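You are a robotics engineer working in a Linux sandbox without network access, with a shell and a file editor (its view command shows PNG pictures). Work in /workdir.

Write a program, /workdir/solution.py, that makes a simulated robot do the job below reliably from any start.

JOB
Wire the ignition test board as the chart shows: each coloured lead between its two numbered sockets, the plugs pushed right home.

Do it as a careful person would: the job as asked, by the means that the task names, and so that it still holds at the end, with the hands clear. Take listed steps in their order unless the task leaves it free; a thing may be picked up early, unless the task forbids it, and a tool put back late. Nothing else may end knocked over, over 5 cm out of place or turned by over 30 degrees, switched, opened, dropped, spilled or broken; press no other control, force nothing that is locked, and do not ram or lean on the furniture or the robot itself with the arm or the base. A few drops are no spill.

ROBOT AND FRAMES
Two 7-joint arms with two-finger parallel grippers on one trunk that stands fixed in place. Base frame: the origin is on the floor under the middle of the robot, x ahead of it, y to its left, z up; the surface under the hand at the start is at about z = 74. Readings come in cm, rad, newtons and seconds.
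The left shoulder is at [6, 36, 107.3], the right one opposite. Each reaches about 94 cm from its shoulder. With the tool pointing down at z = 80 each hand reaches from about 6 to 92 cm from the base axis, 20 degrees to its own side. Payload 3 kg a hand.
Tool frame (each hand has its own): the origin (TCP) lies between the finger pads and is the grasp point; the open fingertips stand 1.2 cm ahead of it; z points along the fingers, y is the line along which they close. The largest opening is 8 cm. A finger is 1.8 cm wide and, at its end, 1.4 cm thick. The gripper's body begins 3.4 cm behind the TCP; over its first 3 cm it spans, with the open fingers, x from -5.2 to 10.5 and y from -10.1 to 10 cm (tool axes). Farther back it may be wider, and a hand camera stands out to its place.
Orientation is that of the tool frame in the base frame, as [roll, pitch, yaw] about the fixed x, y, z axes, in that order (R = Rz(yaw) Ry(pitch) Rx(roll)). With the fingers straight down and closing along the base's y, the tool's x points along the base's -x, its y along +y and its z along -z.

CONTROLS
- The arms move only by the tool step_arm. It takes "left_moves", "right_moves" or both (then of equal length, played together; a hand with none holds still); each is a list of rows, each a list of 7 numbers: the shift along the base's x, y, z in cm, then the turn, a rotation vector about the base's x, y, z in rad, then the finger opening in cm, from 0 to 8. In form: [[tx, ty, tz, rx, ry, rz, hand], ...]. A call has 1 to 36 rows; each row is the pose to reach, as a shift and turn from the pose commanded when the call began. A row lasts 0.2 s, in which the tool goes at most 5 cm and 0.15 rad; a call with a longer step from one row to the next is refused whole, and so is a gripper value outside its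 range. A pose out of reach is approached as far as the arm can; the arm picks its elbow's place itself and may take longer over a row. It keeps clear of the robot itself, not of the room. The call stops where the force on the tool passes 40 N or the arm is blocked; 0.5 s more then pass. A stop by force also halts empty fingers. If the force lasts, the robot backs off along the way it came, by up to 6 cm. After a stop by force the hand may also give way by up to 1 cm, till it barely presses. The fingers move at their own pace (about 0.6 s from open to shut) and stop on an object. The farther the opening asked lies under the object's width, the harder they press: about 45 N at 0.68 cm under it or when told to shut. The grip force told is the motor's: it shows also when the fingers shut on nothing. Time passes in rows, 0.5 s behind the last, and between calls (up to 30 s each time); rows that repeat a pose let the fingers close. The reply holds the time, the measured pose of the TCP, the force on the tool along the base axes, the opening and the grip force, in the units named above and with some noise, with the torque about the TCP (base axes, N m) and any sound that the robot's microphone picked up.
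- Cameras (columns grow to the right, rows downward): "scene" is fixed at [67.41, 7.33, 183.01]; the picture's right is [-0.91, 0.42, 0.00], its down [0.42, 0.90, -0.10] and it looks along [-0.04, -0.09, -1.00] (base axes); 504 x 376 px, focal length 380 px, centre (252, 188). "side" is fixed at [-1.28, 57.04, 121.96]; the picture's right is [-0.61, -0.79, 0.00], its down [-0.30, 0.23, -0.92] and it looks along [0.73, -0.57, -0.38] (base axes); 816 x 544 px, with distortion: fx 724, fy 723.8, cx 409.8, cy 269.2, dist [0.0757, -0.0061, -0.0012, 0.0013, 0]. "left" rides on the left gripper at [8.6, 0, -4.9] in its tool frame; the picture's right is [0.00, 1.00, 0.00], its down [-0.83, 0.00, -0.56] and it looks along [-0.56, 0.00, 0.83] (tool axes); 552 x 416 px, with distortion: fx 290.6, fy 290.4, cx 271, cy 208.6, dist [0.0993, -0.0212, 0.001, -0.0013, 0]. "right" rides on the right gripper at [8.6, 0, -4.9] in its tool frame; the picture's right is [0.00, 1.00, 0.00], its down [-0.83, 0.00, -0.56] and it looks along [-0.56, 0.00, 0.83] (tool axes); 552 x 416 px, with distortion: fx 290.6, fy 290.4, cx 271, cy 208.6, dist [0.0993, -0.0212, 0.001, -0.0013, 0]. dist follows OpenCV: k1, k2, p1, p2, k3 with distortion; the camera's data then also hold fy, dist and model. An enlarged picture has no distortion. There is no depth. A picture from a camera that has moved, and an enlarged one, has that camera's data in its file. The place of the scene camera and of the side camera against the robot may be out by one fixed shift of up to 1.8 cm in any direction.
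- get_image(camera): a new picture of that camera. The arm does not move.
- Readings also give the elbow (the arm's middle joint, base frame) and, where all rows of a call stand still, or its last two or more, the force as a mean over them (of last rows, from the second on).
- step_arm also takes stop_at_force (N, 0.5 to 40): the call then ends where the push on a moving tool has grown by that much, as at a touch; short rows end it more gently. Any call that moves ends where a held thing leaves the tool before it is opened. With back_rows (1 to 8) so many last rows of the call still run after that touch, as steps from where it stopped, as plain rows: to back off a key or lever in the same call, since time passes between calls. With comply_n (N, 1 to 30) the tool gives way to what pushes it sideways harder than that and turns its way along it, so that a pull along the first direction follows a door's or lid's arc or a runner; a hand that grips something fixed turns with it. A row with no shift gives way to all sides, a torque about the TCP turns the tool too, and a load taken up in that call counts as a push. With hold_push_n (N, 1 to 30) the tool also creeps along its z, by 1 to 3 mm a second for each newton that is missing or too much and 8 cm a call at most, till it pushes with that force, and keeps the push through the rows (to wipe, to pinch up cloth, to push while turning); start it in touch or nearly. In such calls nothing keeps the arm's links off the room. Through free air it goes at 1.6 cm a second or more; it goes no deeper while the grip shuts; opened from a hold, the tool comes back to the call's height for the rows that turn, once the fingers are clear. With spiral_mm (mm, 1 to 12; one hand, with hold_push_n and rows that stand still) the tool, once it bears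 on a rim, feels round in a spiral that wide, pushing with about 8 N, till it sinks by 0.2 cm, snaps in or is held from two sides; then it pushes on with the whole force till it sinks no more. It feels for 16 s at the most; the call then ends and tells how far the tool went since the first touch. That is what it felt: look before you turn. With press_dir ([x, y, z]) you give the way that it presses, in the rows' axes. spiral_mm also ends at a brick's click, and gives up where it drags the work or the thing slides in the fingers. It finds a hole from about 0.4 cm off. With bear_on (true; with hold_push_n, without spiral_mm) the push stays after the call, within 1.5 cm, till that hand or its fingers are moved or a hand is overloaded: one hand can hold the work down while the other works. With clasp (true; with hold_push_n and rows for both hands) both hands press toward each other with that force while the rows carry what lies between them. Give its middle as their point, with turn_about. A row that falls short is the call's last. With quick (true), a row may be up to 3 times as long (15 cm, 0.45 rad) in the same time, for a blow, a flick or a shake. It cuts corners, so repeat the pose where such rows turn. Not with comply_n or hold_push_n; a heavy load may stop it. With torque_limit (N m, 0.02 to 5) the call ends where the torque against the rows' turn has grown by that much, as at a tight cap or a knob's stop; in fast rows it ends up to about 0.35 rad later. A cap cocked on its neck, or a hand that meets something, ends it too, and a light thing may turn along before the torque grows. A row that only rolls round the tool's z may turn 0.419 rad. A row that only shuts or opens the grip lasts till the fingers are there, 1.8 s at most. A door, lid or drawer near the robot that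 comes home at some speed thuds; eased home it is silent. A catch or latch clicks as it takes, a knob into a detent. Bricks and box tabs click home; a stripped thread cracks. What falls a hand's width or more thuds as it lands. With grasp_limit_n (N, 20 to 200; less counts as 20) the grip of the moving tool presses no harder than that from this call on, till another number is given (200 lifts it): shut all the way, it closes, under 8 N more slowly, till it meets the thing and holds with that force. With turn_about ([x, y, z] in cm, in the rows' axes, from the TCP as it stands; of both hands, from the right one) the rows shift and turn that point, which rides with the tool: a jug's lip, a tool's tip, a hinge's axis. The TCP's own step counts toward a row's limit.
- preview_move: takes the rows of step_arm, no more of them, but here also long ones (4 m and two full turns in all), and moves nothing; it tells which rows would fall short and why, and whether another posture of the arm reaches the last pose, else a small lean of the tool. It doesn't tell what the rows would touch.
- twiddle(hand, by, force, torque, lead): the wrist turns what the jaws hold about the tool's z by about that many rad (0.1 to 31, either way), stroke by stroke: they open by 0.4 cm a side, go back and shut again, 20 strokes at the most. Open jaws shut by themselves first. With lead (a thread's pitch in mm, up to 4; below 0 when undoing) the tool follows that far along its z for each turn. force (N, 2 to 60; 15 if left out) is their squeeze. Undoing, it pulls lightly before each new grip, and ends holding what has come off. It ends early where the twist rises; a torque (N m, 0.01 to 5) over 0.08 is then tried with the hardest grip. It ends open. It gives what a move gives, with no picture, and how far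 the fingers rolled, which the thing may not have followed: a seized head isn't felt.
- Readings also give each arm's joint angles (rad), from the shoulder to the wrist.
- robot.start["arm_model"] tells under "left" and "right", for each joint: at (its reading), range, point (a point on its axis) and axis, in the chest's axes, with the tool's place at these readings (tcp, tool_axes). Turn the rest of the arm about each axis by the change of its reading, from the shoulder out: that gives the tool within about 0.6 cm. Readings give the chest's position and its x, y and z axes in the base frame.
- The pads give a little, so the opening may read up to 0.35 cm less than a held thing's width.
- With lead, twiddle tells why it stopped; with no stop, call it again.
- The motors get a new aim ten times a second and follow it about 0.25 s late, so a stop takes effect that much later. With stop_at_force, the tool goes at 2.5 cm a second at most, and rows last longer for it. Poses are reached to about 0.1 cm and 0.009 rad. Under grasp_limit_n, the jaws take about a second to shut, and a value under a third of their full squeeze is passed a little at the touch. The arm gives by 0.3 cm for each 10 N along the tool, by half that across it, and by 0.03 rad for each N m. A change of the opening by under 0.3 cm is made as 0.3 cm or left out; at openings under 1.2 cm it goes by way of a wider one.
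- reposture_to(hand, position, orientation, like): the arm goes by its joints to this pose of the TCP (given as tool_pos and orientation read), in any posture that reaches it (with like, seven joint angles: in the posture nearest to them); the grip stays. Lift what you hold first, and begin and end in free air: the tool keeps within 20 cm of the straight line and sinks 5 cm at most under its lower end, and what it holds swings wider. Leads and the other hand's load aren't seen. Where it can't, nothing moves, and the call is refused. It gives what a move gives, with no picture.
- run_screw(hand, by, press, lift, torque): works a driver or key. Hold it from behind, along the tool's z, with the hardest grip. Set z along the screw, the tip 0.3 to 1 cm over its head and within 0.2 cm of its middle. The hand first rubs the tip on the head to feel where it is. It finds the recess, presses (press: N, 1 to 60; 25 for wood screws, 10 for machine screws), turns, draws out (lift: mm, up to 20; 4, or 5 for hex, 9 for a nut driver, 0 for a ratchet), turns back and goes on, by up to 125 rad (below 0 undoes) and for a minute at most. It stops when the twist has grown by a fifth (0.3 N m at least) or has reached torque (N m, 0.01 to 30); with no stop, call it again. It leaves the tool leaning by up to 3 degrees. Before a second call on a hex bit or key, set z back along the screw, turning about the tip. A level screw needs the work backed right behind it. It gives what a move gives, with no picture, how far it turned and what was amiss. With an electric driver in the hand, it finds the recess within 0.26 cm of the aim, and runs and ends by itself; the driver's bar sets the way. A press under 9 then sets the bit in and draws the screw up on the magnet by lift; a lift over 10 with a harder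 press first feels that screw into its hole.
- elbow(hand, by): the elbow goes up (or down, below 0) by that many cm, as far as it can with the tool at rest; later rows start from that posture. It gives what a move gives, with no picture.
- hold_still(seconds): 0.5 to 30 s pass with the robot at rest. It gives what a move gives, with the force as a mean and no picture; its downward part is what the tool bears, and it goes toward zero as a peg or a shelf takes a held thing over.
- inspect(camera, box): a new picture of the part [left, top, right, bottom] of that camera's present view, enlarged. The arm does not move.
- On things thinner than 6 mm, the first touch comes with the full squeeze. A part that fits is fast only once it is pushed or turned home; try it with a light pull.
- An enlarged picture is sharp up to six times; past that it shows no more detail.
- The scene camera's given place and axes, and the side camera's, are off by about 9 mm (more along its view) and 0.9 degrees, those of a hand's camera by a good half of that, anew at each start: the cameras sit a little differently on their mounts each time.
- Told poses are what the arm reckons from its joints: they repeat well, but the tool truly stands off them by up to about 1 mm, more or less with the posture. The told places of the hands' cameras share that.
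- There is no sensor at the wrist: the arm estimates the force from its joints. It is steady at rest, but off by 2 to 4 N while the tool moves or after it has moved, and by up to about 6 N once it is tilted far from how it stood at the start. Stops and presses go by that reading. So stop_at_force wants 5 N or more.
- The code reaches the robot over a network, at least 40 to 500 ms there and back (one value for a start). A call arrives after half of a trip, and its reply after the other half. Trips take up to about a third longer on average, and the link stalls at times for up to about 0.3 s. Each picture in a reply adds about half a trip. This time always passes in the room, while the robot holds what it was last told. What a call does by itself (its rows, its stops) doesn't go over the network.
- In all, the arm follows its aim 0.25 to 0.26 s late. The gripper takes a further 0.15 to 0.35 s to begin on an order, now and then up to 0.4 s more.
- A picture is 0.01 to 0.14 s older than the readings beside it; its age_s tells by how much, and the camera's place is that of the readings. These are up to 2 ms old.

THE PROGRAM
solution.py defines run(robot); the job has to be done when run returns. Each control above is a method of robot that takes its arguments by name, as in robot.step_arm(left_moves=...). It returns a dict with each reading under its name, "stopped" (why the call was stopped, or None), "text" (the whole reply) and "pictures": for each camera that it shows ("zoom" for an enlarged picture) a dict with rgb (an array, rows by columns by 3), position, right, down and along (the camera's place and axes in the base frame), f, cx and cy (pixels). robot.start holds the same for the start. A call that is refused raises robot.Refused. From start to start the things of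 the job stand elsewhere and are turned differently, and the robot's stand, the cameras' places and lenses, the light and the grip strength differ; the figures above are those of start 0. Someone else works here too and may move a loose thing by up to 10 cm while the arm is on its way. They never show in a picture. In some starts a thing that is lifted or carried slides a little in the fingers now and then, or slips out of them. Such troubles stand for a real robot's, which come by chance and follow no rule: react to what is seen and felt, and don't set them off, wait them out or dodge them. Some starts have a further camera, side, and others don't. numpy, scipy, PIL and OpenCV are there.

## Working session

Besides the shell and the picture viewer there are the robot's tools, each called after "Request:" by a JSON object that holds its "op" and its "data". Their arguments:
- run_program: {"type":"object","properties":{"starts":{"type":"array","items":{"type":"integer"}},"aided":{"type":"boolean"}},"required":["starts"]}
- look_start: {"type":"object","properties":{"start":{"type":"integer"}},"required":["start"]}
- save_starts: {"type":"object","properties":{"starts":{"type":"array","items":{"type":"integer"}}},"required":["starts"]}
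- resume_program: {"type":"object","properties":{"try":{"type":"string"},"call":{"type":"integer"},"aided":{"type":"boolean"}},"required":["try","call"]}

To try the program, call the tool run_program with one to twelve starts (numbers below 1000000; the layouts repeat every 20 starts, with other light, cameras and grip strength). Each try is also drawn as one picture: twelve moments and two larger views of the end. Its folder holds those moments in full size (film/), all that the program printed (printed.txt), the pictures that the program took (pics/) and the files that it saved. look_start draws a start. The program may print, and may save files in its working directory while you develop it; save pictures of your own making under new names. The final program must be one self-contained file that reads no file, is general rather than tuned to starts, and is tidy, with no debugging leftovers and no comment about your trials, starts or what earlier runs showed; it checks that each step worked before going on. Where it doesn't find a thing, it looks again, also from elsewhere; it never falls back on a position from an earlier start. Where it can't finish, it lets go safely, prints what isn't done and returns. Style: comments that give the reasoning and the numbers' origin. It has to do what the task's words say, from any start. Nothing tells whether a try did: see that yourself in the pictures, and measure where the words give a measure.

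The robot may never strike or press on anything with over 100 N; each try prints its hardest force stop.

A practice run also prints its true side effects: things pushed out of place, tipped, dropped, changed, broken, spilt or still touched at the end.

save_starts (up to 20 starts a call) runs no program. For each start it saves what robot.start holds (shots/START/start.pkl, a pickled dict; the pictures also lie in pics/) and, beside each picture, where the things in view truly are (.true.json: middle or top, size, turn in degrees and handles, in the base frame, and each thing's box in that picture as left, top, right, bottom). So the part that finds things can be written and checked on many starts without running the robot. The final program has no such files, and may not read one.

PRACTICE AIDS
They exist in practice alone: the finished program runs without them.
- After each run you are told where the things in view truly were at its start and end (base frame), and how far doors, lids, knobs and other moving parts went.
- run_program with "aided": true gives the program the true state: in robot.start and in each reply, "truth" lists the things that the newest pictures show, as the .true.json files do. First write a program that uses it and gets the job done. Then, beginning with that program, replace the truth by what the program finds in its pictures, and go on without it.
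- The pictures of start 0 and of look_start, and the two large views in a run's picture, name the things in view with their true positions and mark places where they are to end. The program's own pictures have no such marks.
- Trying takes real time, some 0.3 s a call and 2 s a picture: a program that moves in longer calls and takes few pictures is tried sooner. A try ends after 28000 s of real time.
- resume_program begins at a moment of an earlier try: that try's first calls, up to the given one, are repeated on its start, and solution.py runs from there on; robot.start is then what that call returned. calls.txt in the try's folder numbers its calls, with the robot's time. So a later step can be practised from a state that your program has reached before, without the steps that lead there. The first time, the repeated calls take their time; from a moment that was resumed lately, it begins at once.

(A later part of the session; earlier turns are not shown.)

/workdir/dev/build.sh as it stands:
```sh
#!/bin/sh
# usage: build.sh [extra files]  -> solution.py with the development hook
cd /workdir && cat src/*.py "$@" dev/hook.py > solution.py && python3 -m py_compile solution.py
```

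```bash
cd /workdir && cat src/b_survey.py src/c_chart.py src/d_room.py
```

```text
# ---------------------------------------------------------------- the board

# The board's make, measured in pictures. Its frame has the origin in the mouth of
# socket 9, x toward the chart and y to the left.
SOCKETS = {1: (8, 16.2), 2: (8, 12.8), 3: (8, 9.4), 4: (9.8, -1.7), 5: (8, -13.2),
           6: (0, 14.5), 7: (0, 11.1), 8: (0, 3.4), 9: (0, 0), 10: (0, -3.4),
           11: (0, -6.8), 12: (0, -13.2)}
HOLES = np.array([(*xy, 0.0) for xy in SOCKETS.values()])
SOCKET_HEIGHT = 4.0                         # above the bench
PLATE = ((-3.0, -18.4), (17.8, 18.8))       # low and high corner
BLOCK = ((-2.7, -1.7), (1.3, 1.7))          # the cream block round each hole


def rough_board(view, bench_z):
    """The board's frame to about a centimetre, from the pattern of cream blocks."""
    step = 0.4
    xs, ys = np.arange(15, 90, step), np.arange(-55, 55, step)
    plan = view.sample(view.grey(), grid(xs, ys, bench_z + SOCKET_HEIGHT))
    plan = np.nan_to_num(plan, nan=np.nanmedian(plan))
    reach = np.arange(-24, 24, step)
    middle = np.array([4.0, 0.0, 0.0])
    best = (0.0, None)
    for yaw in range(-45, 46, 3):
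        local = (grid(reach, reach) @ turn("z", yaw) + middle)[..., :2]
        plate = np.all((local > PLATE[0]) & (local < (12, PLATE[1][1])), axis=-1)
        beside = local[..., None, :] - HOLES[:, :2]
        cream = np.all((beside > BLOCK[0]) & (beside < BLOCK[1]), axis=-1).any(axis=-1)
        pattern = ((cream - cream[plate].mean()) * plate).astype(np.float32)
        # Normalised by the picture's spread over the plate alone.
        total, mean, square = (cv2.filter2D(image, -1, kernel) for image, kernel in (
            (plan, pattern), (plan, plate / plate.sum()), (plan * plan, plate / plate.sum())))
        match = total / np.sqrt(np.maximum(square - mean * mean, 100)
                                * plate.sum() * np.sum(pattern ** 2))
        i, j = np.unravel_index(match.argmax(), match.shape)
        if match[i, j] > best[0]:
            best = (match[i, j], Frame.placing(middle, (xs[i], ys[j], bench_z + SOCKET_HEIGHT),
                                               turn("z", yaw)))
    note("rough", best[0])
    return best[1] if best[0] > 0.45 else None


def spot_contrast(plan, step, radius):
    """How much darker a full disc is than the whole ring round it, from 0 to 1.

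    Strokes of print are too thin to fill the disc, or they cross the ring.
    """
    plan = np.nan_to_num(plan, nan=0.0)
    inside = cv2.dilate(plan, disc(0.45 * radius / step))
    ring = cv2.erode(plan, disc(2.0 * radius / step, 1.6 * radius / step))
    return np.maximum(ring - inside, 0) / np.maximum(ring, 30)


def hole_middle(view, guess, search):
    """Middle of the socket hole near `guess`, in that level plane, or None."""
    step = 0.025
    reach = np.arange(-search - 0.7, search + 0.7, step)
    points = guess + grid(reach, reach)
    plan = view.sample(view.grey(), points)
    contrast = spot_contrast(cv2.GaussianBlur(plan, (0, 0), 1), step, 0.33)
    away = np.linalg.norm(points - guess, axis=-1)
    contrast[away > search] = 0
    if contrast.max() < 0.15:
        return None
    middle = points[contrast > 0.7 * contrast.max()].mean(axis=0)
    for _ in range(3):
        away = np.linalg.norm(points - middle, axis=-1)
        cream = np.nanmedian(plan[(away > 0.5) & (away < 0.65)])
        inside = np.nanmedian(plan[away < 0.2])
        # Saturating early keeps glints on the metal rim from pulling the middle aside.
        dark = np.nan_to_num(np.clip(2 * (cream - plan) / (cream - inside) - 0.4, 0, 1))
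        dark *= away < 0.5
        if not dark.any():
            return None
        middle = np.average(points.reshape(-1, 3), axis=0, weights=dark.ravel())
    return middle


def see_holes(view, board):
    """(socket index, pixel) of the holes in a picture, the board being known roughly."""
    step, search = 0.06, 2.5
    xs, ys = np.arange(-4, 14, step), np.arange(-18, 21, step)
    plan = view.sample(view.grey(), board.to_base(grid(xs, ys)))
    contrast = cv2.dilate(spot_contrast(plan, step, 0.33), disc(0.4 / step))
    # One shift has to explain all the holes, so that none is taken for its neighbour.
    n = int(search / step)
    cells = np.round((HOLES[:, :2] - (xs[0], ys[0])) / step).astype(int)
    votes = sum(contrast[i - n:i + n + 1, j - n:j + n + 1] for i, j in cells)
    votes = cv2.GaussianBlur(votes, (0, 0), 0.2 / step)
    shift = (np.array(np.unravel_index(votes.argmax(), votes.shape)) - n) * step
    middles = [hole_middle(view, board.to_base(hole + (*shift, 0)), 0.7) for hole in HOLES]
    return [(index, view.project(middle)) for index, middle in enumerate(middles)
            if middle is not None]


def adjust(board, sightings, hands):
    """Fits the board's frame and both camera mounts to all sightings of the holes."""
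    def unpack(x):
        for hand, error in zip(hands, x[4:].reshape(-1, 6)):
            hand.mount_error = error.copy()
        return Frame(x[:3], turn("z", x[3]))

    def misses(x):
        holes = unpack(x).to_base(HOLES)
        parts = []
        for view, seen in sightings:
            view.correct(view.hand.mount_error)
            indices, pixels = zip(*seen)
            parts.append((view.project(holes[list(indices)]) - pixels).ravel())
        # The task gives the mounts' error as about 0.5 cm and 0.5 degrees.
        prior = x[4:] / np.tile([0.5] * 3 + [0.009] * 3, len(hands))
        return np.concatenate(parts + [0.3 * prior])

    first = np.concatenate([board.origin, [heading(board.axes[:, 0])]]
                           + [hand.mount_error for hand in hands])
    fit = least_squares(misses, first, loss="soft_l1", f_scale=0.5, x_scale="jac")
    return unpack(fit.x), np.sqrt(np.mean(np.minimum(fit.fun ** 2, 4)))


# Tool place over the board (x, y toward the hand's own side, z), yaw and lean of the
# pictures that calibrate a camera. Only wide turns about two axes tell the mount's
# offset from the board's place.
CALIBRATION_POSES = [((4, 0, 20), 0, -28), ((3, 7, 13), 0, 10), ((5, -3, 14), 55, 0),
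                     ((5, 4, 16), -60, -10), ((6, 12, 14), -105, 0)]


def survey_board(hands):
    """Finds the board, and calibrates both hand cameras on its holes."""
    bench_z = 74.0  # as the task states; the fit below refines it
    board = None
    for y, lean in ((0, -10), (15, -20), (-15, -20), (0, 5)):
        hands[0].move(Frame((36, y, 108), tool_axes(0, lean)), opening=8)
        board = rough_board(hands[0].look(), bench_z)
        if board is not None:
            break
    if board is None:
        raise Trouble("the board is not to be seen")

    views = []
    for nudge in (0, 3):
        for hand in hands:
            for (x, y, z), yaw, lean in CALIBRATION_POSES:
                pose = Frame(board.to_base((x, (y + nudge) * hand.side, z + nudge)),
                             tool_axes(yaw * hand.side, lean))
                hand.move(pose, pose)
                views.append(hand.look())
            hand.move(hand.home())
        # A mount that is far out hides some holes at first; each fit brings more in.
        for _ in range(3):
            for view in views:
                view.correct(view.hand.mount_error)
            sightings = [(view, see_holes(view, board)) for view in views]
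            sightings = [(view, seen) for view, seen in sightings if len(seen) >= 3]
            if sightings:
                board, error = adjust(board, sightings, hands)
        counts = [sum(len(seen) for view, seen in sightings if view.hand is hand)
                  for hand in hands]
        note("board", board.origin, heading(board.axes[:, 0]), counts, error, [hand.mount_error for hand in hands])
        if min(counts) >= 30 and error < 0.8:  # pixels; the arm's own error makes up to 0.5
            for hand in hands:
                cream = np.vstack([view.sample(view.rgb, board.to_base(HOLES + (0.8, 0.8, 0)))
                                   for view in views if view.hand is hand])
                # The darker ones, since a camera may be at its limit on the brightest.
                hand.cream = np.nanpercentile(cream, 25, axis=0)
            return board
    raise Trouble("the board's sockets could not be made out")

# ---------------------------------------------------------------- the chart

# The chart's frame has the origin in the middle of its foot, x up the sheet and y to
# the left. Its diagram is a plan of the board with a dot for each socket. The sizes
# are measured in pictures.
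CHART_SIZE = (30.0, 42.0)
CHART_LEAN = 18
WALL_BEHIND_CHART = 11.2    # the chart stands against the wall
DOTS = HOLES * (0.915, 1, 0) + (13.8, -0.37, 0)
AROUND = level(np.arange(0, 360, 45))


def chart_frame(x, y, yaw, bench_z):
    return Frame((x, y, bench_z), turn("z", yaw) @ turn("y", CHART_LEAN - 90))


def dot_contrast(view, grey, places, axes):
    """How much darker than the paper round them dots at these places are, from 0 to 1."""
    inside, ring = (view.sample(grey, places[..., None, :] + radius * AROUND[1::2] @ axes.T)
                    for radius in (0.27, 0.85))  # slantwise, where no line leaves a dot
    return np.nan_to_num(np.clip(1 - inside.mean(axis=-1) / ring.min(axis=-1), 0, 1))


def find_chart(view, board):
    """The chart's frame, from the pattern of its dots, or None."""
    grey = cv2.GaussianBlur(view.grey(), (0, 0), 1)
    bench_z = board.origin[2] - SOCKET_HEIGHT

    def score(trials):
        values = np.zeros(len(trials))
        for yaw in np.unique(trials[:, 2]):
            these = trials[:, 2] == yaw
            chart = chart_frame(0, 0, yaw, bench_z)
            places = chart.to_base(DOTS) + (trials[these] * (1, 1, 0))[:, None]
            values[these] = dot_contrast(view, grey, places, chart.axes).mean(axis=1)
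        return values

    behind = board.to_base((22, 0, 0))  # the search covers 7 cm round this, and 10 degrees
    best, value = climb(score, (*behind[:2], 0), (0.35, 0.35, 0.5), 3, reach=20)
    note("chart", best - (*behind[:2], 0), value)
    return chart_frame(*best, bench_z) if value > 0.35 else None


def line_colours(view, chart, dot_place):
    """How well each lead colour fits the line that leaves a dot of the diagram."""
    reach = np.arange(-1.2, 1.2, 0.04)
    patch = dot_place + grid(reach, reach)
    plan = np.nan_to_num(view.sample(view.grey(), chart.to_base(patch)), nan=255)
    round_dark = cv2.filter2D(plan, -1, disc(0.48 / 0.04).astype(np.float32))
    middle = patch.reshape(-1, 3)[round_dark.argmin()]
    paper = np.median(view.sample(view.rgb, chart.to_base(middle + 0.85 * AROUND[1::2])), axis=0)
    # Cuts across the four ways out, on both sides of the outline of the dot's box.
    # A dot's radius is 0.5 cm, and a line is 0.3 cm wide inside its casing.
    ways, across = AROUND[::2, None], np.roll(AROUND[::2], 1, axis=0)[:, None]
    cuts = np.stack([view.sample(view.rgb, chart.to_base(
        middle + ways * np.array([[0.65], [1.0]]) + across * offset))
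        for offset in np.arange(-7, 8) * 0.05]) / paper
    hues, light = hue_maps(cuts)
    core = light[6:9].mean(axis=0)
    casing = np.maximum(light[:6].min(axis=0), light[9:].min(axis=0))
    fits = {colour: hues[colour][6:9].mean(axis=0) for colour in HUES}
    plain = 1 - np.max(list(fits.values()), axis=0)
    fits["white"] = plain * ramp(core - casing, 0.05, 0.25) * ramp(core, -0.6, -0.3)
    fits["black"] = plain * ramp(-core, 0.4, 0.8)
    return np.nan_to_num([fits[colour].min(axis=1).max() for colour in COLOURS])


def read_chart(hands, board):
    """The chart's frame, and the two sockets of each colour."""
    for hand, x, z, lean in ((hands[1], 5, 20, 38), (hands[0], 3, 22, 42), (hands[1], 7, 18, 45)):
        pose = Frame(board.to_base((x, 0, z)), tool_axes(0, lean))
        hand.move(pose, pose)
        chart = find_chart(hand.look(), board)
        fits = np.zeros((len(DOTS), len(COLOURS)))
        if chart is not None:
            for half in (DOTS[:, 1] > 1, DOTS[:, 1] <= 1):
                view = hand.zoom(chart.to_base((DOTS[half].min(0) + DOTS[half].max(0)) / 2), 17)
                fits[half] = [line_colours(view, chart, place) for place in DOTS[half]]
        hand.move(hand.home())
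        # Each colour has two ends and each socket takes one.
        dots, ends = linear_sum_assignment(np.repeat(fits, 2, axis=1), maximize=True)
        note("fits", fits[dots, ends // 2].round(2), np.sort(fits, axis=1)[:, -2].round(2))
        if fits[dots, ends // 2].min() > 0.4:
            numbers = np.array(list(SOCKETS))
            return chart, {colour: [int(number) for number in numbers[ends // 2 == k]]
                           for k, colour in enumerate(COLOURS)}
    raise Trouble("the chart could not be read")

# ---------------------------------------------------------------- what is in the way

# The board's parts in its frame, measured in pictures: low corner, high corner, round?
BOARD_PARTS = [((*PLATE[0], -4), (*PLATE[1], -2.1), False),
               ((9.5, 8.8, -4), (17.5, 16.8, 0), True),         # stator
               ((1.5, 9.6, -4), (4.8, 16, 0), False),           # heat sink
               ((1.7, -5.8, -4), (6, 2.4, 0), False),           # ignition unit
               ((11.5, -6, -4), (17, 4, 1.2), False),           # coil
               ((9.6, -17.3, -4), (17.8, -9.1, 2.2), True),     # lamp
               ((2.2, -14.6, -4), (4.4, -11.8, 0.9), False)]    # button, with 0.5 cm to spare
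BOARD_PARTS += [(hole + (*BLOCK[0], -4), hole + (*BLOCK[1], 0), False) for hole in HOLES]
BENCH_DEPTH, BENCH_HALF_WIDTH = 38.0, 50.5      # from the wall, and from the chart's middle
NEAREST_X = 39.0
SILL_DEPTH, SILL_HEIGHT = 10.0, 44.0            # the window sill over the bench


@functools.cache
def hand_shape(opening):
    """Balls (x, y, z, radius in the tool frame) that outline the gripper and wrist."""
    def sheet(xs, ys, z, radius=0.0):
        return [(x, y, z, radius) for x in xs for y in ys]

    balls = []
    for side in (-1, 1):
        for z, half, thick in ((1.2, 0.9, 1.5), (0.2, 0.9, 1.5), (-0.8, 1.0, 1.6), (-2.2, 1.2, 2.6)):
            balls += sheet((-half, 0, half), side * (opening / 2 + np.linspace(0, thick, 3)), z)
    for z in (-3.4, -6.0, -9.0):
        balls += sheet((-2, -1, 0, 1, 2), np.linspace(-10.2, 10.2, 21), z)
    for z in (-4.5, -8.4):
        balls += sheet((-5.2, -4), (-2.5, -1.2, 0, 1.2, 2.5), z)
    balls += [(9.3, 0, -6.3, 2.3)] + [(0, 0, z, 6.0) for z in (-14, -19, -24)]
    return np.array(balls)


class Bench:
    """Where the board, the chart and the wall are, and which sockets are filled."""

    def __init__(self, board, chart):
        self.board, self.chart = board, chart
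        self.z = board.origin[2] - SOCKET_HEIGHT
        self.wall = chart.origin[0] + WALL_BEHIND_CHART
        self.seated = {}    # socket: the hand that pushed the plug home, and its pose then
        room = Frame((self.wall, chart.origin[1], self.z), np.eye(3))
        half = CHART_SIZE[1] / 2
        self.solids = [(board, *part) for part in BOARD_PARTS] + [
            (chart, (0, -half, -20), (CHART_SIZE[0], half, 0.3), False),
            (room, (0, -200, 0), (50, 200, 200), False),
            (room, (-SILL_DEPTH, -200, SILL_HEIGHT), (50, 200, 200), False)]

    def hole(self, socket):
        return self.board.to_base((*SOCKETS[socket], 0))

    def distance(self, points):
        """From each point to the nearest fixed thing or seated plug, but for the bench top."""
        # A seated plug is 3.6 cm high, and its cord goes on upright for a bit.
        plugs = [(Frame(self.hole(socket), np.eye(3)), (-r, -r, 0), (r, r, top), True)
                 for socket in self.seated for r, top in ((0.6, 2.7), (0.3, 4.2))]
        nearest = np.inf
        for frame, low, high, is_round in self.solids + plugs:
            half = np.subtract(high, low) / 2
            offset = abs(frame.to_local(points) - low - half)
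            if is_round:
                offset[..., 0], offset[..., 1] = np.hypot(offset[..., 0], offset[..., 1]), 0
            outside = offset - half
            nearest = np.minimum(nearest, np.linalg.norm(np.maximum(outside, 0), axis=-1)
                                 + np.minimum(outside.max(axis=-1), 0))
        return nearest

    def clearance(self, poses, opening):
        """The least room round the hand in any of these poses."""
        balls = hand_shape(opening)
        return (self.distance(np.array([pose.to_base(balls[:, :3]) for pose in poses]))
                - balls[:, 3]).min()

    def is_bare(self, points):
        """Which points are over the bench top and beside everything that stands on it."""
        return ((self.distance(points) > 0.3) & (points[..., 0] > self.wall - BENCH_DEPTH)
                & (abs(points[..., 1] - self.chart.origin[1]) < BENCH_HALF_WIDTH))

    def beside(self, side, x, y, height):
        """A place on one side of the board: from socket 9 ahead and outward, over the bench."""
        return np.array([self.board.origin[0] + x, self.board.origin[1] + side * y, self.z + height])

    def way_down(self, pose):
        """Poses from free air down to a pose on the bench.

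        High up, the hand has to stay out from under the sill (it is 11.5 cm wide from
        its middle), and the arm cannot fold much closer than x = 39.
        """
        x = pose.origin[0]
        shift = np.clip(x, NEAREST_X, self.wall - SILL_DEPTH - 11.5) - x
        return [pose.shifted((shift, 0, 16)), pose.shifted((shift, 0, 10)),
                pose.shifted((0.3 * shift, 0, 7)), pose.shifted((0, 0, 3.5)), pose]
```

```bash
cd /workdir && cat src/e_find.py src/f_pick.py
```

```text
# ---------------------------------------------------------------- finding the leads

# A plug, measured in pictures. Lengths along its axis count from the body's middle.
BODY_RADIUS, BODY_HALF, PIN_LENGTH = 0.6, 1.3, 0.9
TIP = BODY_HALF + PIN_LENGTH
CORD_RADIUS = 0.2
SCAN_POSTURE = (0.2, 0.0, 0.0, 2.4, -0.5, 0.9, -1.4)    # joint angles with the elbow on top


def outline_pairs(gap):
    """Points just inside and just outside a plug's outline, and each pair's weight.

    A point is (along the axis, sideways, onward in the picture, share of the bulge
    that an end shows when seen aslant).
    """
    pairs = []
    for side in (-1, 1):
        pairs += [((t, side * (BODY_RADIUS - gap), 0, 0), (t, side * (BODY_RADIUS + gap), 0, 0), 1)
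                  for t in (-1.1, -0.55, 0, 0.55, 1.1)]
        pairs += [((BODY_HALF, side * 0.4, -gap, 0.45), (BODY_HALF, side * 0.4, gap, 0.45), 2.5),
                  ((-BODY_HALF, side * 0.45, gap, -0.3),
                   (-BODY_HALF, side * 0.58, -gap - 0.1, -0.3), 1.5),
                  ((-1.9, 0, 0, 0), (-2.1, side * (0.4 + gap), 0, 0), 1)]     # the boot
    pairs.append(((-2.7, 0, 0, 0), (TIP + 0.6, 0, 0, 0), 3))    # cord behind, none ahead
    return [np.array(column, float) for column in zip(*pairs)]


def outline_match(view, colour, centres, axes, gap):
    """How well plugs at these places fit the patches of that colour, up to 1; NaN if hidden."""
    ray = unit(centres - view.camera.origin)
    facing = dot(ray, axes)[:, None]
    onward = unit(axes - facing * ray)
    basis = np.stack([axes, unit(np.cross(axes, ray)), onward, abs(facing) * onward], axis=1)
    inner, outer, weights = outline_pairs(gap)
    inside, outside = (view.sample(view.tints[colour], centres[:, None] + points @ basis)
                       for points in (inner, outer))
    shown = np.isfinite(inside - outside) @ weights
    return np.where(shown > 0.75 * weights.sum(),
                    np.nan_to_num(inside - outside) @ weights / np.maximum(shown, 1), np.nan)


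def agreed(matches):
    """Mean over the views; one that does not show the place counts as a fair match."""
    return np.nan_to_num(matches, nan=0.6).mean(axis=0) * np.isfinite(matches).any(axis=0)


class Plug:
    """A loose plug on the bench, fitted to several pictures.

    Its `state` is x, y, the heading of the pin, how far the pin dips (the cord may
    hold the boot up) and how far it is off the wood (it may lie on a cord).
    """

    def __init__(self, bench, views, colour, state, steps):
        def place(states):
            x, y, yaw, dip, lift = states.T
            dip = np.radians(dip)
            z = bench.z + BODY_RADIUS * np.cos(dip) + BODY_HALF * abs(np.sin(dip)) + lift
            return (np.stack([x, y, z], axis=-1),
                    level(yaw) * np.cos(dip)[:, None] - UP * np.sin(dip)[:, None])

        def matches(states, gap):
            return np.array([outline_match(view, colour, *place(states), gap) for view in views])

        def score(states, gap):  # lying flat is likeliest
            return (agreed(matches(states, gap)) - 0.002 * abs(states[:, 3])
                    - 0.12 * abs(states[:, 4]) + np.minimum(states[:, 4], 0))

        state, _ = climb(lambda states: score(states, 0.25), state, steps, 1)
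        self.state, _ = climb(lambda states: score(states, 0.14), state, np.divide(steps, 2), 3, 1)
        self.matches = matches(self.state[None], 0.22)[:, 0]
        self.match = agreed(self.matches)
        self.centre, self.axis = (value[0] for value in place(self.state[None]))


def scan(hand, bench, again=False):
    """Two pictures from above of the bench on the hand's side of the board."""
    views = []
    for x, y, height in ((12, 31, 22), (7, 20, 21)) if again else ((7, 32, 19), (12, 25, 18)):
        pose = Frame(bench.beside(hand.side, x, y, height), tool_axes(-90 * hand.side, -28))
        hand.travel(pose, pose, opening=8)
        if not views:
            hand.restore_posture(SCAN_POSTURE)
        views.append(hand.look())
    return views


def bench_plan(bench, views, colour, height, step):
    """Points of a level plane over the bench, and how much all views show the colour there."""
    points = grid(np.arange(bench.wall - BENCH_DEPTH, bench.wall, step),
                  bench.chart.origin[1] + views[0].hand.side * np.arange(0, BENCH_HALF_WIDTH, step),
                  bench.z + height)
    seen = np.nan_to_num(np.fmin.reduce([view.sample(view.tints[colour], points) for view in views]))
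    seen[seen > 0] *= bench.is_bare(points[seen > 0])
    return points, seen


def find_plugs(bench, views, colour):
    """The plugs of that colour that lie on the bench, the surest first."""
    step = 0.15
    points, seen = bench_plan(bench, views, colour, BODY_RADIUS, step)
    kernel = disc(BODY_RADIUS / step)
    thick = cv2.filter2D(seen, -1, kernel / kernel.sum())   # a cord fills 0.4 of the disc
    offsets = np.array(list(itertools.product(*[np.arange(-3, 4) * 0.3] * 2, range(0, 360, 15))))
    plugs = []
    for _ in range(8):
        if thick.max() < 0.45:
            break
        spot = points.reshape(-1, 3)[thick.argmax()]
        thick[np.linalg.norm(points - spot, axis=-1) < 1.3] = 0
        centres = spot + offsets * (1, 1, 0)
        match = agreed([outline_match(view, colour, centres, level(offsets[:, 2]), 0.3)
                        for view in views])
        if match.max() > 0.3:
            best = match.argmax()
            plugs.append(Plug(bench, views, colour, (*centres[best, :2], offsets[best, 2], 0, 0),
                              (0.16, 0.16, 6, 12, 0.25)))
    found = []
    for plug in sorted(plugs, key=lambda plug: -plug.match):
        # A blurred stretch of cord matches up to 0.6, a plug in full view over 0.85.
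        if (plug.match > 0.63 and np.nanmin(plug.matches) > 0.3
                and all(np.linalg.norm(plug.centre - other.centre) > 1.1 for other in found)):
            found.append(plug)
    note("plugs", colour, [(p.state.round(2), p.matches.round(2)) for p in found], [float(p.match.round(2)) for p in plugs], true_plugs(colour))
    return found


def find_cord(bench, views, colour):
    """Places where that colour's cord lies on the bench, and its heading at each."""
    points, seen = bench_plan(bench, views, colour, CORD_RADIUS, 0.2)
    places = points[seen > 0.5]
    yaws = np.arange(0, 180, 15)
    line = places[:, None, None] + level(yaws)[:, None] * np.array([[-0.9], [0], [0.9]])
    across = 0.55 * level(yaws + 90)[:, None]
    ridges = []
    for view in views if len(places) else ():
        middle, left, right = (view.sample(view.tints[colour], line + k * across) for k in (0, 1, -1))
        ridges.append((middle - np.maximum(left, right)).mean(axis=-1))
    return [(place, yaws[row.argmax()]) for place, row in zip(places, np.atleast_1d(agreed(ridges)))
            if row.max() > 0.5] if ridges else []

# ---------------------------------------------------------------- picking up

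CARRY = 3.0         # cm a row with a lead in the hand; faster would whip its far end about
ROOM = 0.5          # cm that the hand keeps from fixed things


def holds_plug(hand):
    return 0.9 < hand.width < 1.3   # the body reads 1.1, the pin 0.43 and the cord 0.22


def clutter(bench, views, pose, opening, inner):
    """How much is seen on the wood where the fingers land and close, from 0 to 1.

    The strip within `inner` of the middle belongs to what is to be gripped.
    """
    across = np.arange(inner, opening / 2 + 1.7, 0.15)
    patch = grid(np.arange(-0.9, 1, 0.3), np.concatenate([across, -across]))
    points = patch @ turn("z", yaw_and_lean(pose)[0]).T + (*pose.origin[:2], bench.z + 0.3)
    # What hangs in the air covers different spots in different views, and drops out.
    wood = np.max(np.nan_to_num([view.sample(view.tints["wood"], points) for view in views]), axis=0)
    return 1 - wood.mean()


def plug_grasp(hand, bench, views, plug):
    """Cost, pose and opening of the best grasp from above, or None.

    The camera is on the cord's side, so that the other hand can get at the pin. The
    fingers may come down askew: closing, they swing the plug into line.
    """
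    options = []
    for skew in (0, 10, -10, 20, -20, 30, -30):
        opening = 2.3 + 0.03 * abs(skew)
        # The tips stop 0.1 cm over the wood and so reach well below the plug's axis.
        middle = plug.centre - 0.15 * plug.axis
        pose = Frame((*middle[:2], bench.z + 1.3), tool_axes(plug.state[2] + skew))
        room = bench.clearance(bench.way_down(pose), opening)
        if room > ROOM and hand.wrist_turn(pose) < 148:
            cost = (clutter(bench, views, pose, opening, 0.9 + 0.012 * abs(skew))
                    + abs(skew) / 250 + 0.05 * max(0, 2 - room))
            options.append((cost, pose, opening))
    return min(options, key=lambda option: option[0], default=None)


def reach_down(hand, bench, pose, opening):
    """Brings the open fingers to just above a pose on the bench."""
    way = bench.way_down(pose)
    hand.travel(*way[:-1], way[-2], opening=opening)


def close_at(hand, pose):
    """The last bit down, feeling for anything under the fingers, and the grip."""
    hand.move(pose.shifted(1.6 * UP))
    if hand.feel(pose, 14, step=0.5) and hand.pose.origin[2] > pose.origin[2] + 0.55:
        raise Trouble("something is under the fingers")
    hand.grip(0)


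def pick_plug(hand, bench, views, colour, plug):
    _, pose, opening = plug_grasp(hand, bench, views, plug)
    reach_down(hand, bench, pose, opening + 1.5)
    # The close look sharpens the fit, and shows whether the plug is still there.
    views = views + [hand.look()]
    plug = Plug(bench, views, colour, plug.state, (0.1, 0.1, 3, 8, 0.15))
    note("close", plug.state, plug.matches, plug.centre, true_plugs(colour))
    grasp = plug_grasp(hand, bench, views, plug)
    if not plug.matches[-1] > 0.5 or grasp is None:
        raise Trouble(f"the {colour} plug is not where it was seen")
    cost, pose, opening = grasp
    hand.travel(pose.shifted(3.5 * UP), opening=opening)
    close_at(hand, pose)
    note("picked", cost, hand.width, hand.pose.origin, hand.force)
    if not holds_plug(hand):
        raise Trouble(f"the fingers missed the {colour} plug")
    hand.travel(*bench.way_down(pose)[-2:0:-1], speed=CARRY)


def cord_grasp(hand, bench, views, colour, plugs):
    """Pose for taking a loose lead by its cord as near the middle as can be, or None."""
    def from_the_ends(place):  # with one plug in sight, the middle is some 17 cm from it
        if not plugs:
            return abs(place[1] - bench.board.origin[1])
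        return min(17.0, *(np.linalg.norm(place - plug.centre) for plug in plugs))

    options = []
    for place, yaw in find_cord(bench, views, colour)[::3]:
        # A cord has no front and back, and bends into line. Leaning gets under the wall.
        for skew, lean in itertools.product((0, 20, -20, 40, -40), (0, 20)):
            # Leaning, the pad's lower corner is 0.24 cm farther down and 0.43 cm back.
            way = wrap(2 * (yaw + skew)) / 2
            pose = Frame(place + (1.1 + 0.012 * lean) * UP + 0.02 * lean * level(way),
                         tool_axes(way, lean))
            options.append((abs(skew) / 20 + lean / 10 - from_the_ends(place), pose))
    best = (np.inf, None)
    for cost, pose in sorted(options, key=lambda option: option[0]):
        if cost > best[0]:
            break
        if bench.clearance([pose], 3.0) > ROOM and bench.clearance(bench.way_down(pose), 3.0) > ROOM:
            best = min(best, (cost + 25 * clutter(bench, views, pose, 3.0, 1.1), pose),
                       key=lambda option: option[0])
    return best[1]


def lay_out(hand, bench, views, colour, plugs):
    """Takes a lead that lies badly by its cord and lays it out in the open.

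    It hangs free first, so its plugs land side by side and fall toward the board.
    """
    pose = cord_grasp(hand, bench, views, colour, plugs)
    if pose is None:
        raise Trouble(f"the {colour} lead cannot be got at")
    reach_down(hand, bench, pose, 3.0)
    close_at(hand, pose)
    note("cord", pose.origin, yaw_and_lean(pose), hand.width, hand.force)
    if not 0.1 < hand.width < 0.6:
        raise Trouble(f"the fingers missed the {colour} cord")
    # Half a lead is 23 cm long. Once the plugs touch, the hand comes down on an arc.
    high, *arc = (Frame(bench.beside(hand.side, 9, y, height), tool_axes(0))
                  for y, height in ((26, 27), (26, 23), (33, 19), (40, 11), (44, 1.8)))
    hand.travel(*bench.way_down(pose)[-2::-1], high, *[high] * 4, speed=CARRY)
    hand.move(*arc, speed=1.5)
    hand.grip(3.0)
    hand.move(hand.pose.shifted(12 * UP))
```

```bash
cd /workdir && cat src/g_turn.py src/h_insert.py dev/x2.py dev/hook.py
```

```text
# ---------------------------------------------------------------- turning the plug

# A plug comes off the bench crosswise in the fingers, and the hand is too bulky to
# push it in that way. So the other hand holds it by the pin while the first takes it
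# again from behind. The two pairs of pads close at right angles to each other, which
# puts the plug in line with the fingers however it lay or slid before.
TIP_CROSSWISE = np.array([-TIP - 0.15, 0, 0.7])
SLANT = 12          # degrees toward the camera, so that the body does not hide the pin
TIP_AHEAD = turn("y", SLANT) @ (0, 0, 2.7) + (0, 0, 0.25)
WAITING_POSTURE = (-0.3, 0.5, -0.2, 2.1, 1.2, 2.1, -1.1)  # joint angles with the elbow on top


def waiting_pose(helper, bench):
    """The helper's fingers point across the bench and close vertically."""
    axes = tool_axes(90 * helper.side, -90) @ turn("z", 90 * helper.side)
    return Frame((46, bench.beside(helper.side, 0, 34, 0)[1], bench.z + 30), axes)


def meeting_place(hand, bench, anchors):
    """Where the pin's tip is handed over: above bare bench if the cord is long enough."""
    board_y = bench.board.origin[1]
    outward = min([25] + [(anchor[1] - board_y) * hand.side + 13 for anchor in anchors])
    place = bench.beside(hand.side, 9, outward, 22)
    # The helper's wrist is 21 cm behind its fingers and reaches 69 cm with ease.
    _, y, z = place - (0, 21 * hand.side, 0) - hand.other.shoulder
    place[0] = min(place[0], SHOULDER[0] + np.sqrt(max(69 ** 2 - y * y - z * z, 34 ** 2)))
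    return place


def take_pin(helper, tip, inward):
    """The helper grips the pin; its width tells if it came too far or not far enough."""
    axes = helper.pose.axes
    back = 0.45     # leaves its fingertips 0.15 cm short of the body
    for _ in range(4):
        pose = Frame(tip + back * inward, axes)
        helper.move(pose, pose, opening=3.6, speed=1.5)
        width = helper.grip(0)
        note("pin", width, helper.force, helper.other.force, helper.other.width)
        if 0.33 < width < 0.6:
            return
        helper.grip(3.6)
        back += 0.35 if width >= 0.6 else -0.5
        if back < -0.1:     # any nearer, and the hands would meet
            break
    raise Trouble("the other hand did not get the pin")


def turn_plug(hand, bench, anchors):
    """Takes the plug again so that it points along the fingers."""
    helper, side = hand.other, hand.side
    tip, inward = meeting_place(hand, bench, anchors), np.array([0.0, -side, 0.0])
    waiting = waiting_pose(helper, bench)
    offering = Frame.placing(TIP_CROSSWISE, tip, tool_axes(-90 * side))
    hand.travel(offering, offering, speed=CARRY)
    if not holds_plug(hand):
        raise Trouble("the plug slipped out")
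    near = Frame(tip + 3.5 * inward, waiting.axes)
    above = near.shifted(5 * inward + 7 * UP)
    helper.restore_posture(WAITING_POSTURE)
    helper.move(above, near, opening=3.6)
    note("meet", tip); helper.zoom(tip - 2 * inward, 7); note(true_plugs(COLOUR))
    try:
        take_pin(helper, tip, inward)
        hand.grip(3.0)
        # Up and out, half a roll to bring the camera on top, and in from behind.
        out = tip - 6 * inward + 5 * UP
        behind = Frame.placing(TIP_AHEAD, tip, tool_axes(90 * side, SLANT - 90))
        hand.move(offering.shifted(2.5 * UP),
                  *[Frame(out, tool_axes(-90 * side, 45) @ turn("z", -roll * side))
                    for roll in (0, 90, 180)], opening=5.0)
        hand.look(); note("flipped", true_plugs(COLOUR), tip - 2.25 * inward)
        hand.move(Frame(tip - 3.4 * inward + 0.6 * UP, tool_axes(90 * side, -60)), behind, behind)
        hand.grip(0)
        note("regripped", hand.width, hand.force, helper.force, hand.distance_to(behind))
        if not holds_plug(hand):
            raise Trouble("the plug could not be taken from behind")
    finally:
        helper.grip(3.6)
        helper.move(near)
        helper.zoom(tip - 2 * inward, 7); note("after", true_plugs(COLOUR)); hand.zoom(tip - 1.2 * inward, 4)
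        helper.move(above, waiting)

# ---------------------------------------------------------------- plugging in

ASIDE = 0.8     # cm beside the hole where the pin first touches down


def socket_approaches(hand, bench, socket):
    """Tool axes with which the hand can fill a socket and see its hole, the best first."""
    hole, options = bench.hole(socket), []
    for yaw in range(-180, 180, 10):
        axes = tool_axes(yaw, SLANT)
        home = Frame.placing(TIP_AHEAD, hole - PIN_LENGTH * UP, axes)
        beside = Frame.placing(TIP_AHEAD, touch_place(bench, socket, axes), axes)
        room = bench.clearance([home, beside, home.shifted(8 * UP)], 1.9)
        sight = np.linspace(hole, beside.to_base((8.6, 0, -4.9)), 20)[3:]
        room = min(room, bench.distance(sight).min())
        if room > 0.2 and hand.wrist_turn(home) < 128:
            # The cord leaves on the side away from the camera; outward suits it best.
            options.append((abs(wrap(yaw - 40 * hand.side)) / 90 - min(room, 0.9), yaw))
    note("yaws", socket, [(round(c, 2), y) for c, y in sorted(options)[:3]])
    return [tool_axes(yaw, SLANT) for _, yaw in sorted(options)]


def touch_place(bench, socket, axes):
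    """Beside the hole as the camera sees it, and away from the printed number."""
    return bench.hole(socket) + np.copysign(ASIDE, axes[:, 1] @ bench.board.axes[:, 0]) * axes[:, 1]


def standing_outline():
    """Points on the outline of a plug's front end, with the outward normal and a weight.

    A point is (along the axis from the tip, sideways, toward the camera) and a normal
    is (sideways, down the picture).
    """
    arc = np.radians(np.linspace(-60, 60, 7))
    points = [((0, 0.16 * np.sin(a), 0.16 * np.cos(a)), (0.5 * np.sin(a), np.cos(a)), 1.5) for a in arc]
    points += [((PIN_LENGTH, 0.57 * np.sin(a), 0.57 * np.cos(a)), (0.5 * np.sin(a), np.cos(a)), 1)
               for a in np.radians(np.linspace(-70, 70, 11))]
    for side in (-1, 1):
        points += [((t, side * 0.25, 0), (side, 0), 1) for t in (0.25, 0.35, 0.45, 0.55)]
        points += [((t, side * BODY_RADIUS, 0), (side, 0), 1) for t in (1.0, 1.15, 1.3, 1.45)]
    places, normals, weights = (np.array(column, float) for column in zip(*points))
    return places, unit(normals), weights / weights.sum()


def find_tip(view, expected):
    """Where the held plug's tip stands on the block, its tilt, and how sure that is."""
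    image = np.log(cv2.GaussianBlur(view.rgb, (0, 0), 1.5) + 20)
    places, normals, weights = standing_outline()
    toward = level(heading(view.camera.origin - expected))
    sideways = np.cross(UP, toward)
    down = np.cross(unit(expected - view.camera.origin), sideways)
    normals = normals @ np.array([sideways, -down if down[2] > 0 else down])

    def score(trials, gap):
        tilt = np.radians(trials[:, 2:])
        axis, front = np.cos(tilt) * UP - np.sin(tilt) * toward, np.cos(tilt) * toward + np.sin(tilt) * UP
        basis = np.stack([axis, np.broadcast_to(sideways, axis.shape), front], axis=1)
        points = (expected + trials[:, :2] @ np.array([toward, sideways]))[:, None] + places @ basis
        step = view.sample(image, points + gap * normals) - view.sample(image, points - gap * normals)
        step = np.linalg.norm(np.nan_to_num(step), axis=-1)
        return step / (step + 0.25) @ weights - 0.002 * abs(trials[:, 2])

    best, _ = climb(lambda trials: score(trials, 0.035), (0, 0, 0), (0.08, 0.03, 2.5), 1, reach=14)
    best, sure = climb(lambda trials: score(trials, 0.02), best, (0.04, 0.015, 1.5), 3)
    return expected + best[:2] @ np.array([toward, sideways]), best[2], sure


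def insert(hand, bench, socket):
    """Feels the block, looks how the pin stands to the hole, and pushes it home."""
    hole = bench.hole(socket)
    axes = socket_approaches(hand, bench, socket)[0]

    def at(place):
        return Frame.placing(TIP_AHEAD, place, axes)

    beside = touch_place(bench, socket, axes)
    # Upright first, or the wrist would swing round toward the chart.
    over = at(beside + 13 * UP)
    hand.travel(Frame((hand.pose.origin + over.origin) / 2, tool_axes(45 * hand.side, -10)),
                over, at(beside + 0.9 * UP), at(beside + 0.9 * UP), speed=CARRY)
    hand.zoom(hole + 0.9 * UP, 4); note("hover", true_plugs(COLOUR))
    for attempt in range(3):
        if not holds_plug(hand):
            raise Trouble("the plug slipped out")
        if not hand.feel(at(beside - 0.9 * UP), 6, step=0.2):
            raise Trouble("the pin did not meet the block")
        note("touch", hand.pose.to_base(TIP_AHEAD) - hole, hand.force)
        hand.zoom((hole + beside) / 2 + 0.7 * UP, 3.6)
        hand.move(hand.pose.shifted(-0.1 * UP), hand.pose.shifted(-0.1 * UP))
        note("press", hand.pose.to_base(TIP_AHEAD) - hole, hand.force)
        view = hand.zoom((hole + beside) / 2 + 0.7 * UP, 3.6)
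        touching = hand.pose
        seen = hole_middle(view, hole, 0.5)
        tip, tilt, sure = find_tip(view, touching.to_base(TIP_AHEAD) * (1, 1, 0) + hole[2] * UP)
        note("tip", None if seen is None else seen - hole, (tip - touching.to_base(TIP_AHEAD)) @ turn("z", yaw_and_lean(touching)[0]), tilt, sure, true_plugs(COLOUR))
        if seen is None:
            seen = hole
        over = Frame(touching.origin + seen - tip, axes)
        hand.move(touching.shifted(0.45 * UP), over.shifted(0.4 * UP), over.shifted(0.4 * UP))
        hand.settle(over.shifted(0.4 * UP))
        note("over", hand.pose.origin - over.origin)
        stopped = hand.feel(over.shifted(-1.3 * UP), 7, step=0.2)
        depth = over.origin[2] - hand.pose.origin[2]
        note("poke", stopped, hand.pose.origin - over.origin, hand.force, "snap" in hand.reading["text"])
        hand.zoom((hole + beside) / 2 + 0.7 * UP, 3.6)
        if depth > 0.15:
            stopped = hand.feel(Frame((*hand.pose.origin[:2], over.origin[2] - 2.0), axes), 28, step=0.25)
            depth = over.origin[2] - hand.pose.origin[2]
            note("push", stopped, hand.pose.origin - over.origin, hand.force, "snap" in hand.reading["text"])
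            hand.zoom((hole + beside) / 2 + 0.7 * UP, 3.6); note(true_plugs(COLOUR), hole)
            if depth > 0.72:
                bench.seated[socket] = (hand, hand.pose)
                hand.grip(1.9)
                hand.move(hand.pose.shifted(6 * UP), hand.pose.shifted(16 * UP), speed=CARRY)
                return
        hand.move(over.shifted(0.6 * UP), at(beside + 0.6 * UP), at(beside + 0.6 * UP))
    raise Trouble(f"the pin did not find socket {socket}")

def run(robot):
    global COLOUR
    import pickle
    hands = [Hand(robot, "left", 1), Hand(robot, "right", -1)]
    hands[0].other, hands[1].other = hands[1], hands[0]
    for hand in hands:
        hand.move(hand.pose.shifted((-5, 0, 0)), hand.home())
    board = survey_board(hands)
    chart, wiring = read_chart(hands, board)
    note(wiring)
    pickle.dump((board.origin, board.axes, {h.name: h.mount_error for h in hands}, {h.name: h.cream for h in hands}, chart.origin, chart.axes), open('cal.pkl', 'wb'))
    bench = Bench(board, chart)
    k = int(_os.getcwd().split('start')[-1]) // 20
    COLOUR = colour = COLOURS[k % 6]
    hand = hands[0] if colour in ('red', 'blue', 'white') else hands[1]
    hand.other.move(waiting_pose(hand.other, bench))
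    sockets = sorted(wiring[colour], key=lambda s: -hand.side * SOCKETS[s][1])
    for attempt in range(4):
        free = [s for s in sockets if s not in bench.seated]
        views = scan(hand, bench)
        if not free:
            note('end', true_plugs(colour)); break
        plugs = find_plugs(bench, views, colour)
        grasps = [(plug_grasp(hand, bench, views, p), p) for p in plugs]
        grasps = sorted([(g[0], i, p) for i, (g, p) in enumerate(grasps) if g])
        if len(grasps) < len(free):
            if len(free) == 1: note('stuck'); break
            lay_out(hand, bench, views, colour, plugs); continue
        pick_plug(hand, bench, views, colour, grasps[0][2])
        turn_plug(hand, bench, [bench.hole(s) for s in sockets if s in bench.seated])
        insert(hand, bench, free[0])
        note('joints', hand.reading['left_joint angles'], hand.reading['right_joint angles'])

# ---- development only: records every reply, sends prints to a file
import sys as _sys, pickle as _pickle, time as _time, traceback as _tb, os as _os
np.set_printoptions(precision=3, suppress=True, linewidth=170)
class _Rec:
    def __init__(s, robot):
        s._r = robot; s.start = robot.start; s.Refused = robot.Refused; s.n = 0; s.f = open('rec.pkl', 'wb'); s.t = 0; s.truth = robot.start.get('truth')
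        s.put('start', {}, robot.start)
    def put(s, name, kw, r):
        r = dict(r)
        if 'pictures' in r: r['pictures'] = {c: {k: v for k, v in p.items() if k != 'rgb'} for c, p in r['pictures'].items()}
        _pickle.dump((s.n, name, kw, r), s.f); s.f.flush()
    def __getattr__(s, name):
        def f(**kw):
            r = getattr(s._r, name)(**kw); s.n += 1; s.put(name, kw, r); s.t = r.get('t', s.t)
            if r.get('pictures'): s.truth = r.get('truth')
            return r
        return f
REC = None
def note(*a):
    print(f'[{REC.n} {REC.t:.0f}s]' if REC else '', *[round(float(v), 3) if isinstance(v, (float, np.floating)) else v for v in a])
def true_plugs(colour):
    return [(t['centre'], t['tilt']) for t in (REC.truth or []) if t['name'] == colour + ' plug'] if REC else []
_run = run
def run(robot):
    global REC
    out = _sys.stdout; _sys.stdout = open('my.txt', 'w', buffering=1); REC = _Rec(robot); t0 = _time.process_time()
    try: _run(REC)
    except Exception:
        _tb.print_exc(file=_sys.stdout); print('CRASH', _tb.format_exc()[-300:], file=out)
    print('cpu', round(_time.process_time() - t0, 1)); _sys.stdout = out
```

```bash
cd /workdir && sh dev/build.sh dev/x2.py && wc -l solution.py
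```

```text
1245 solution.py
```

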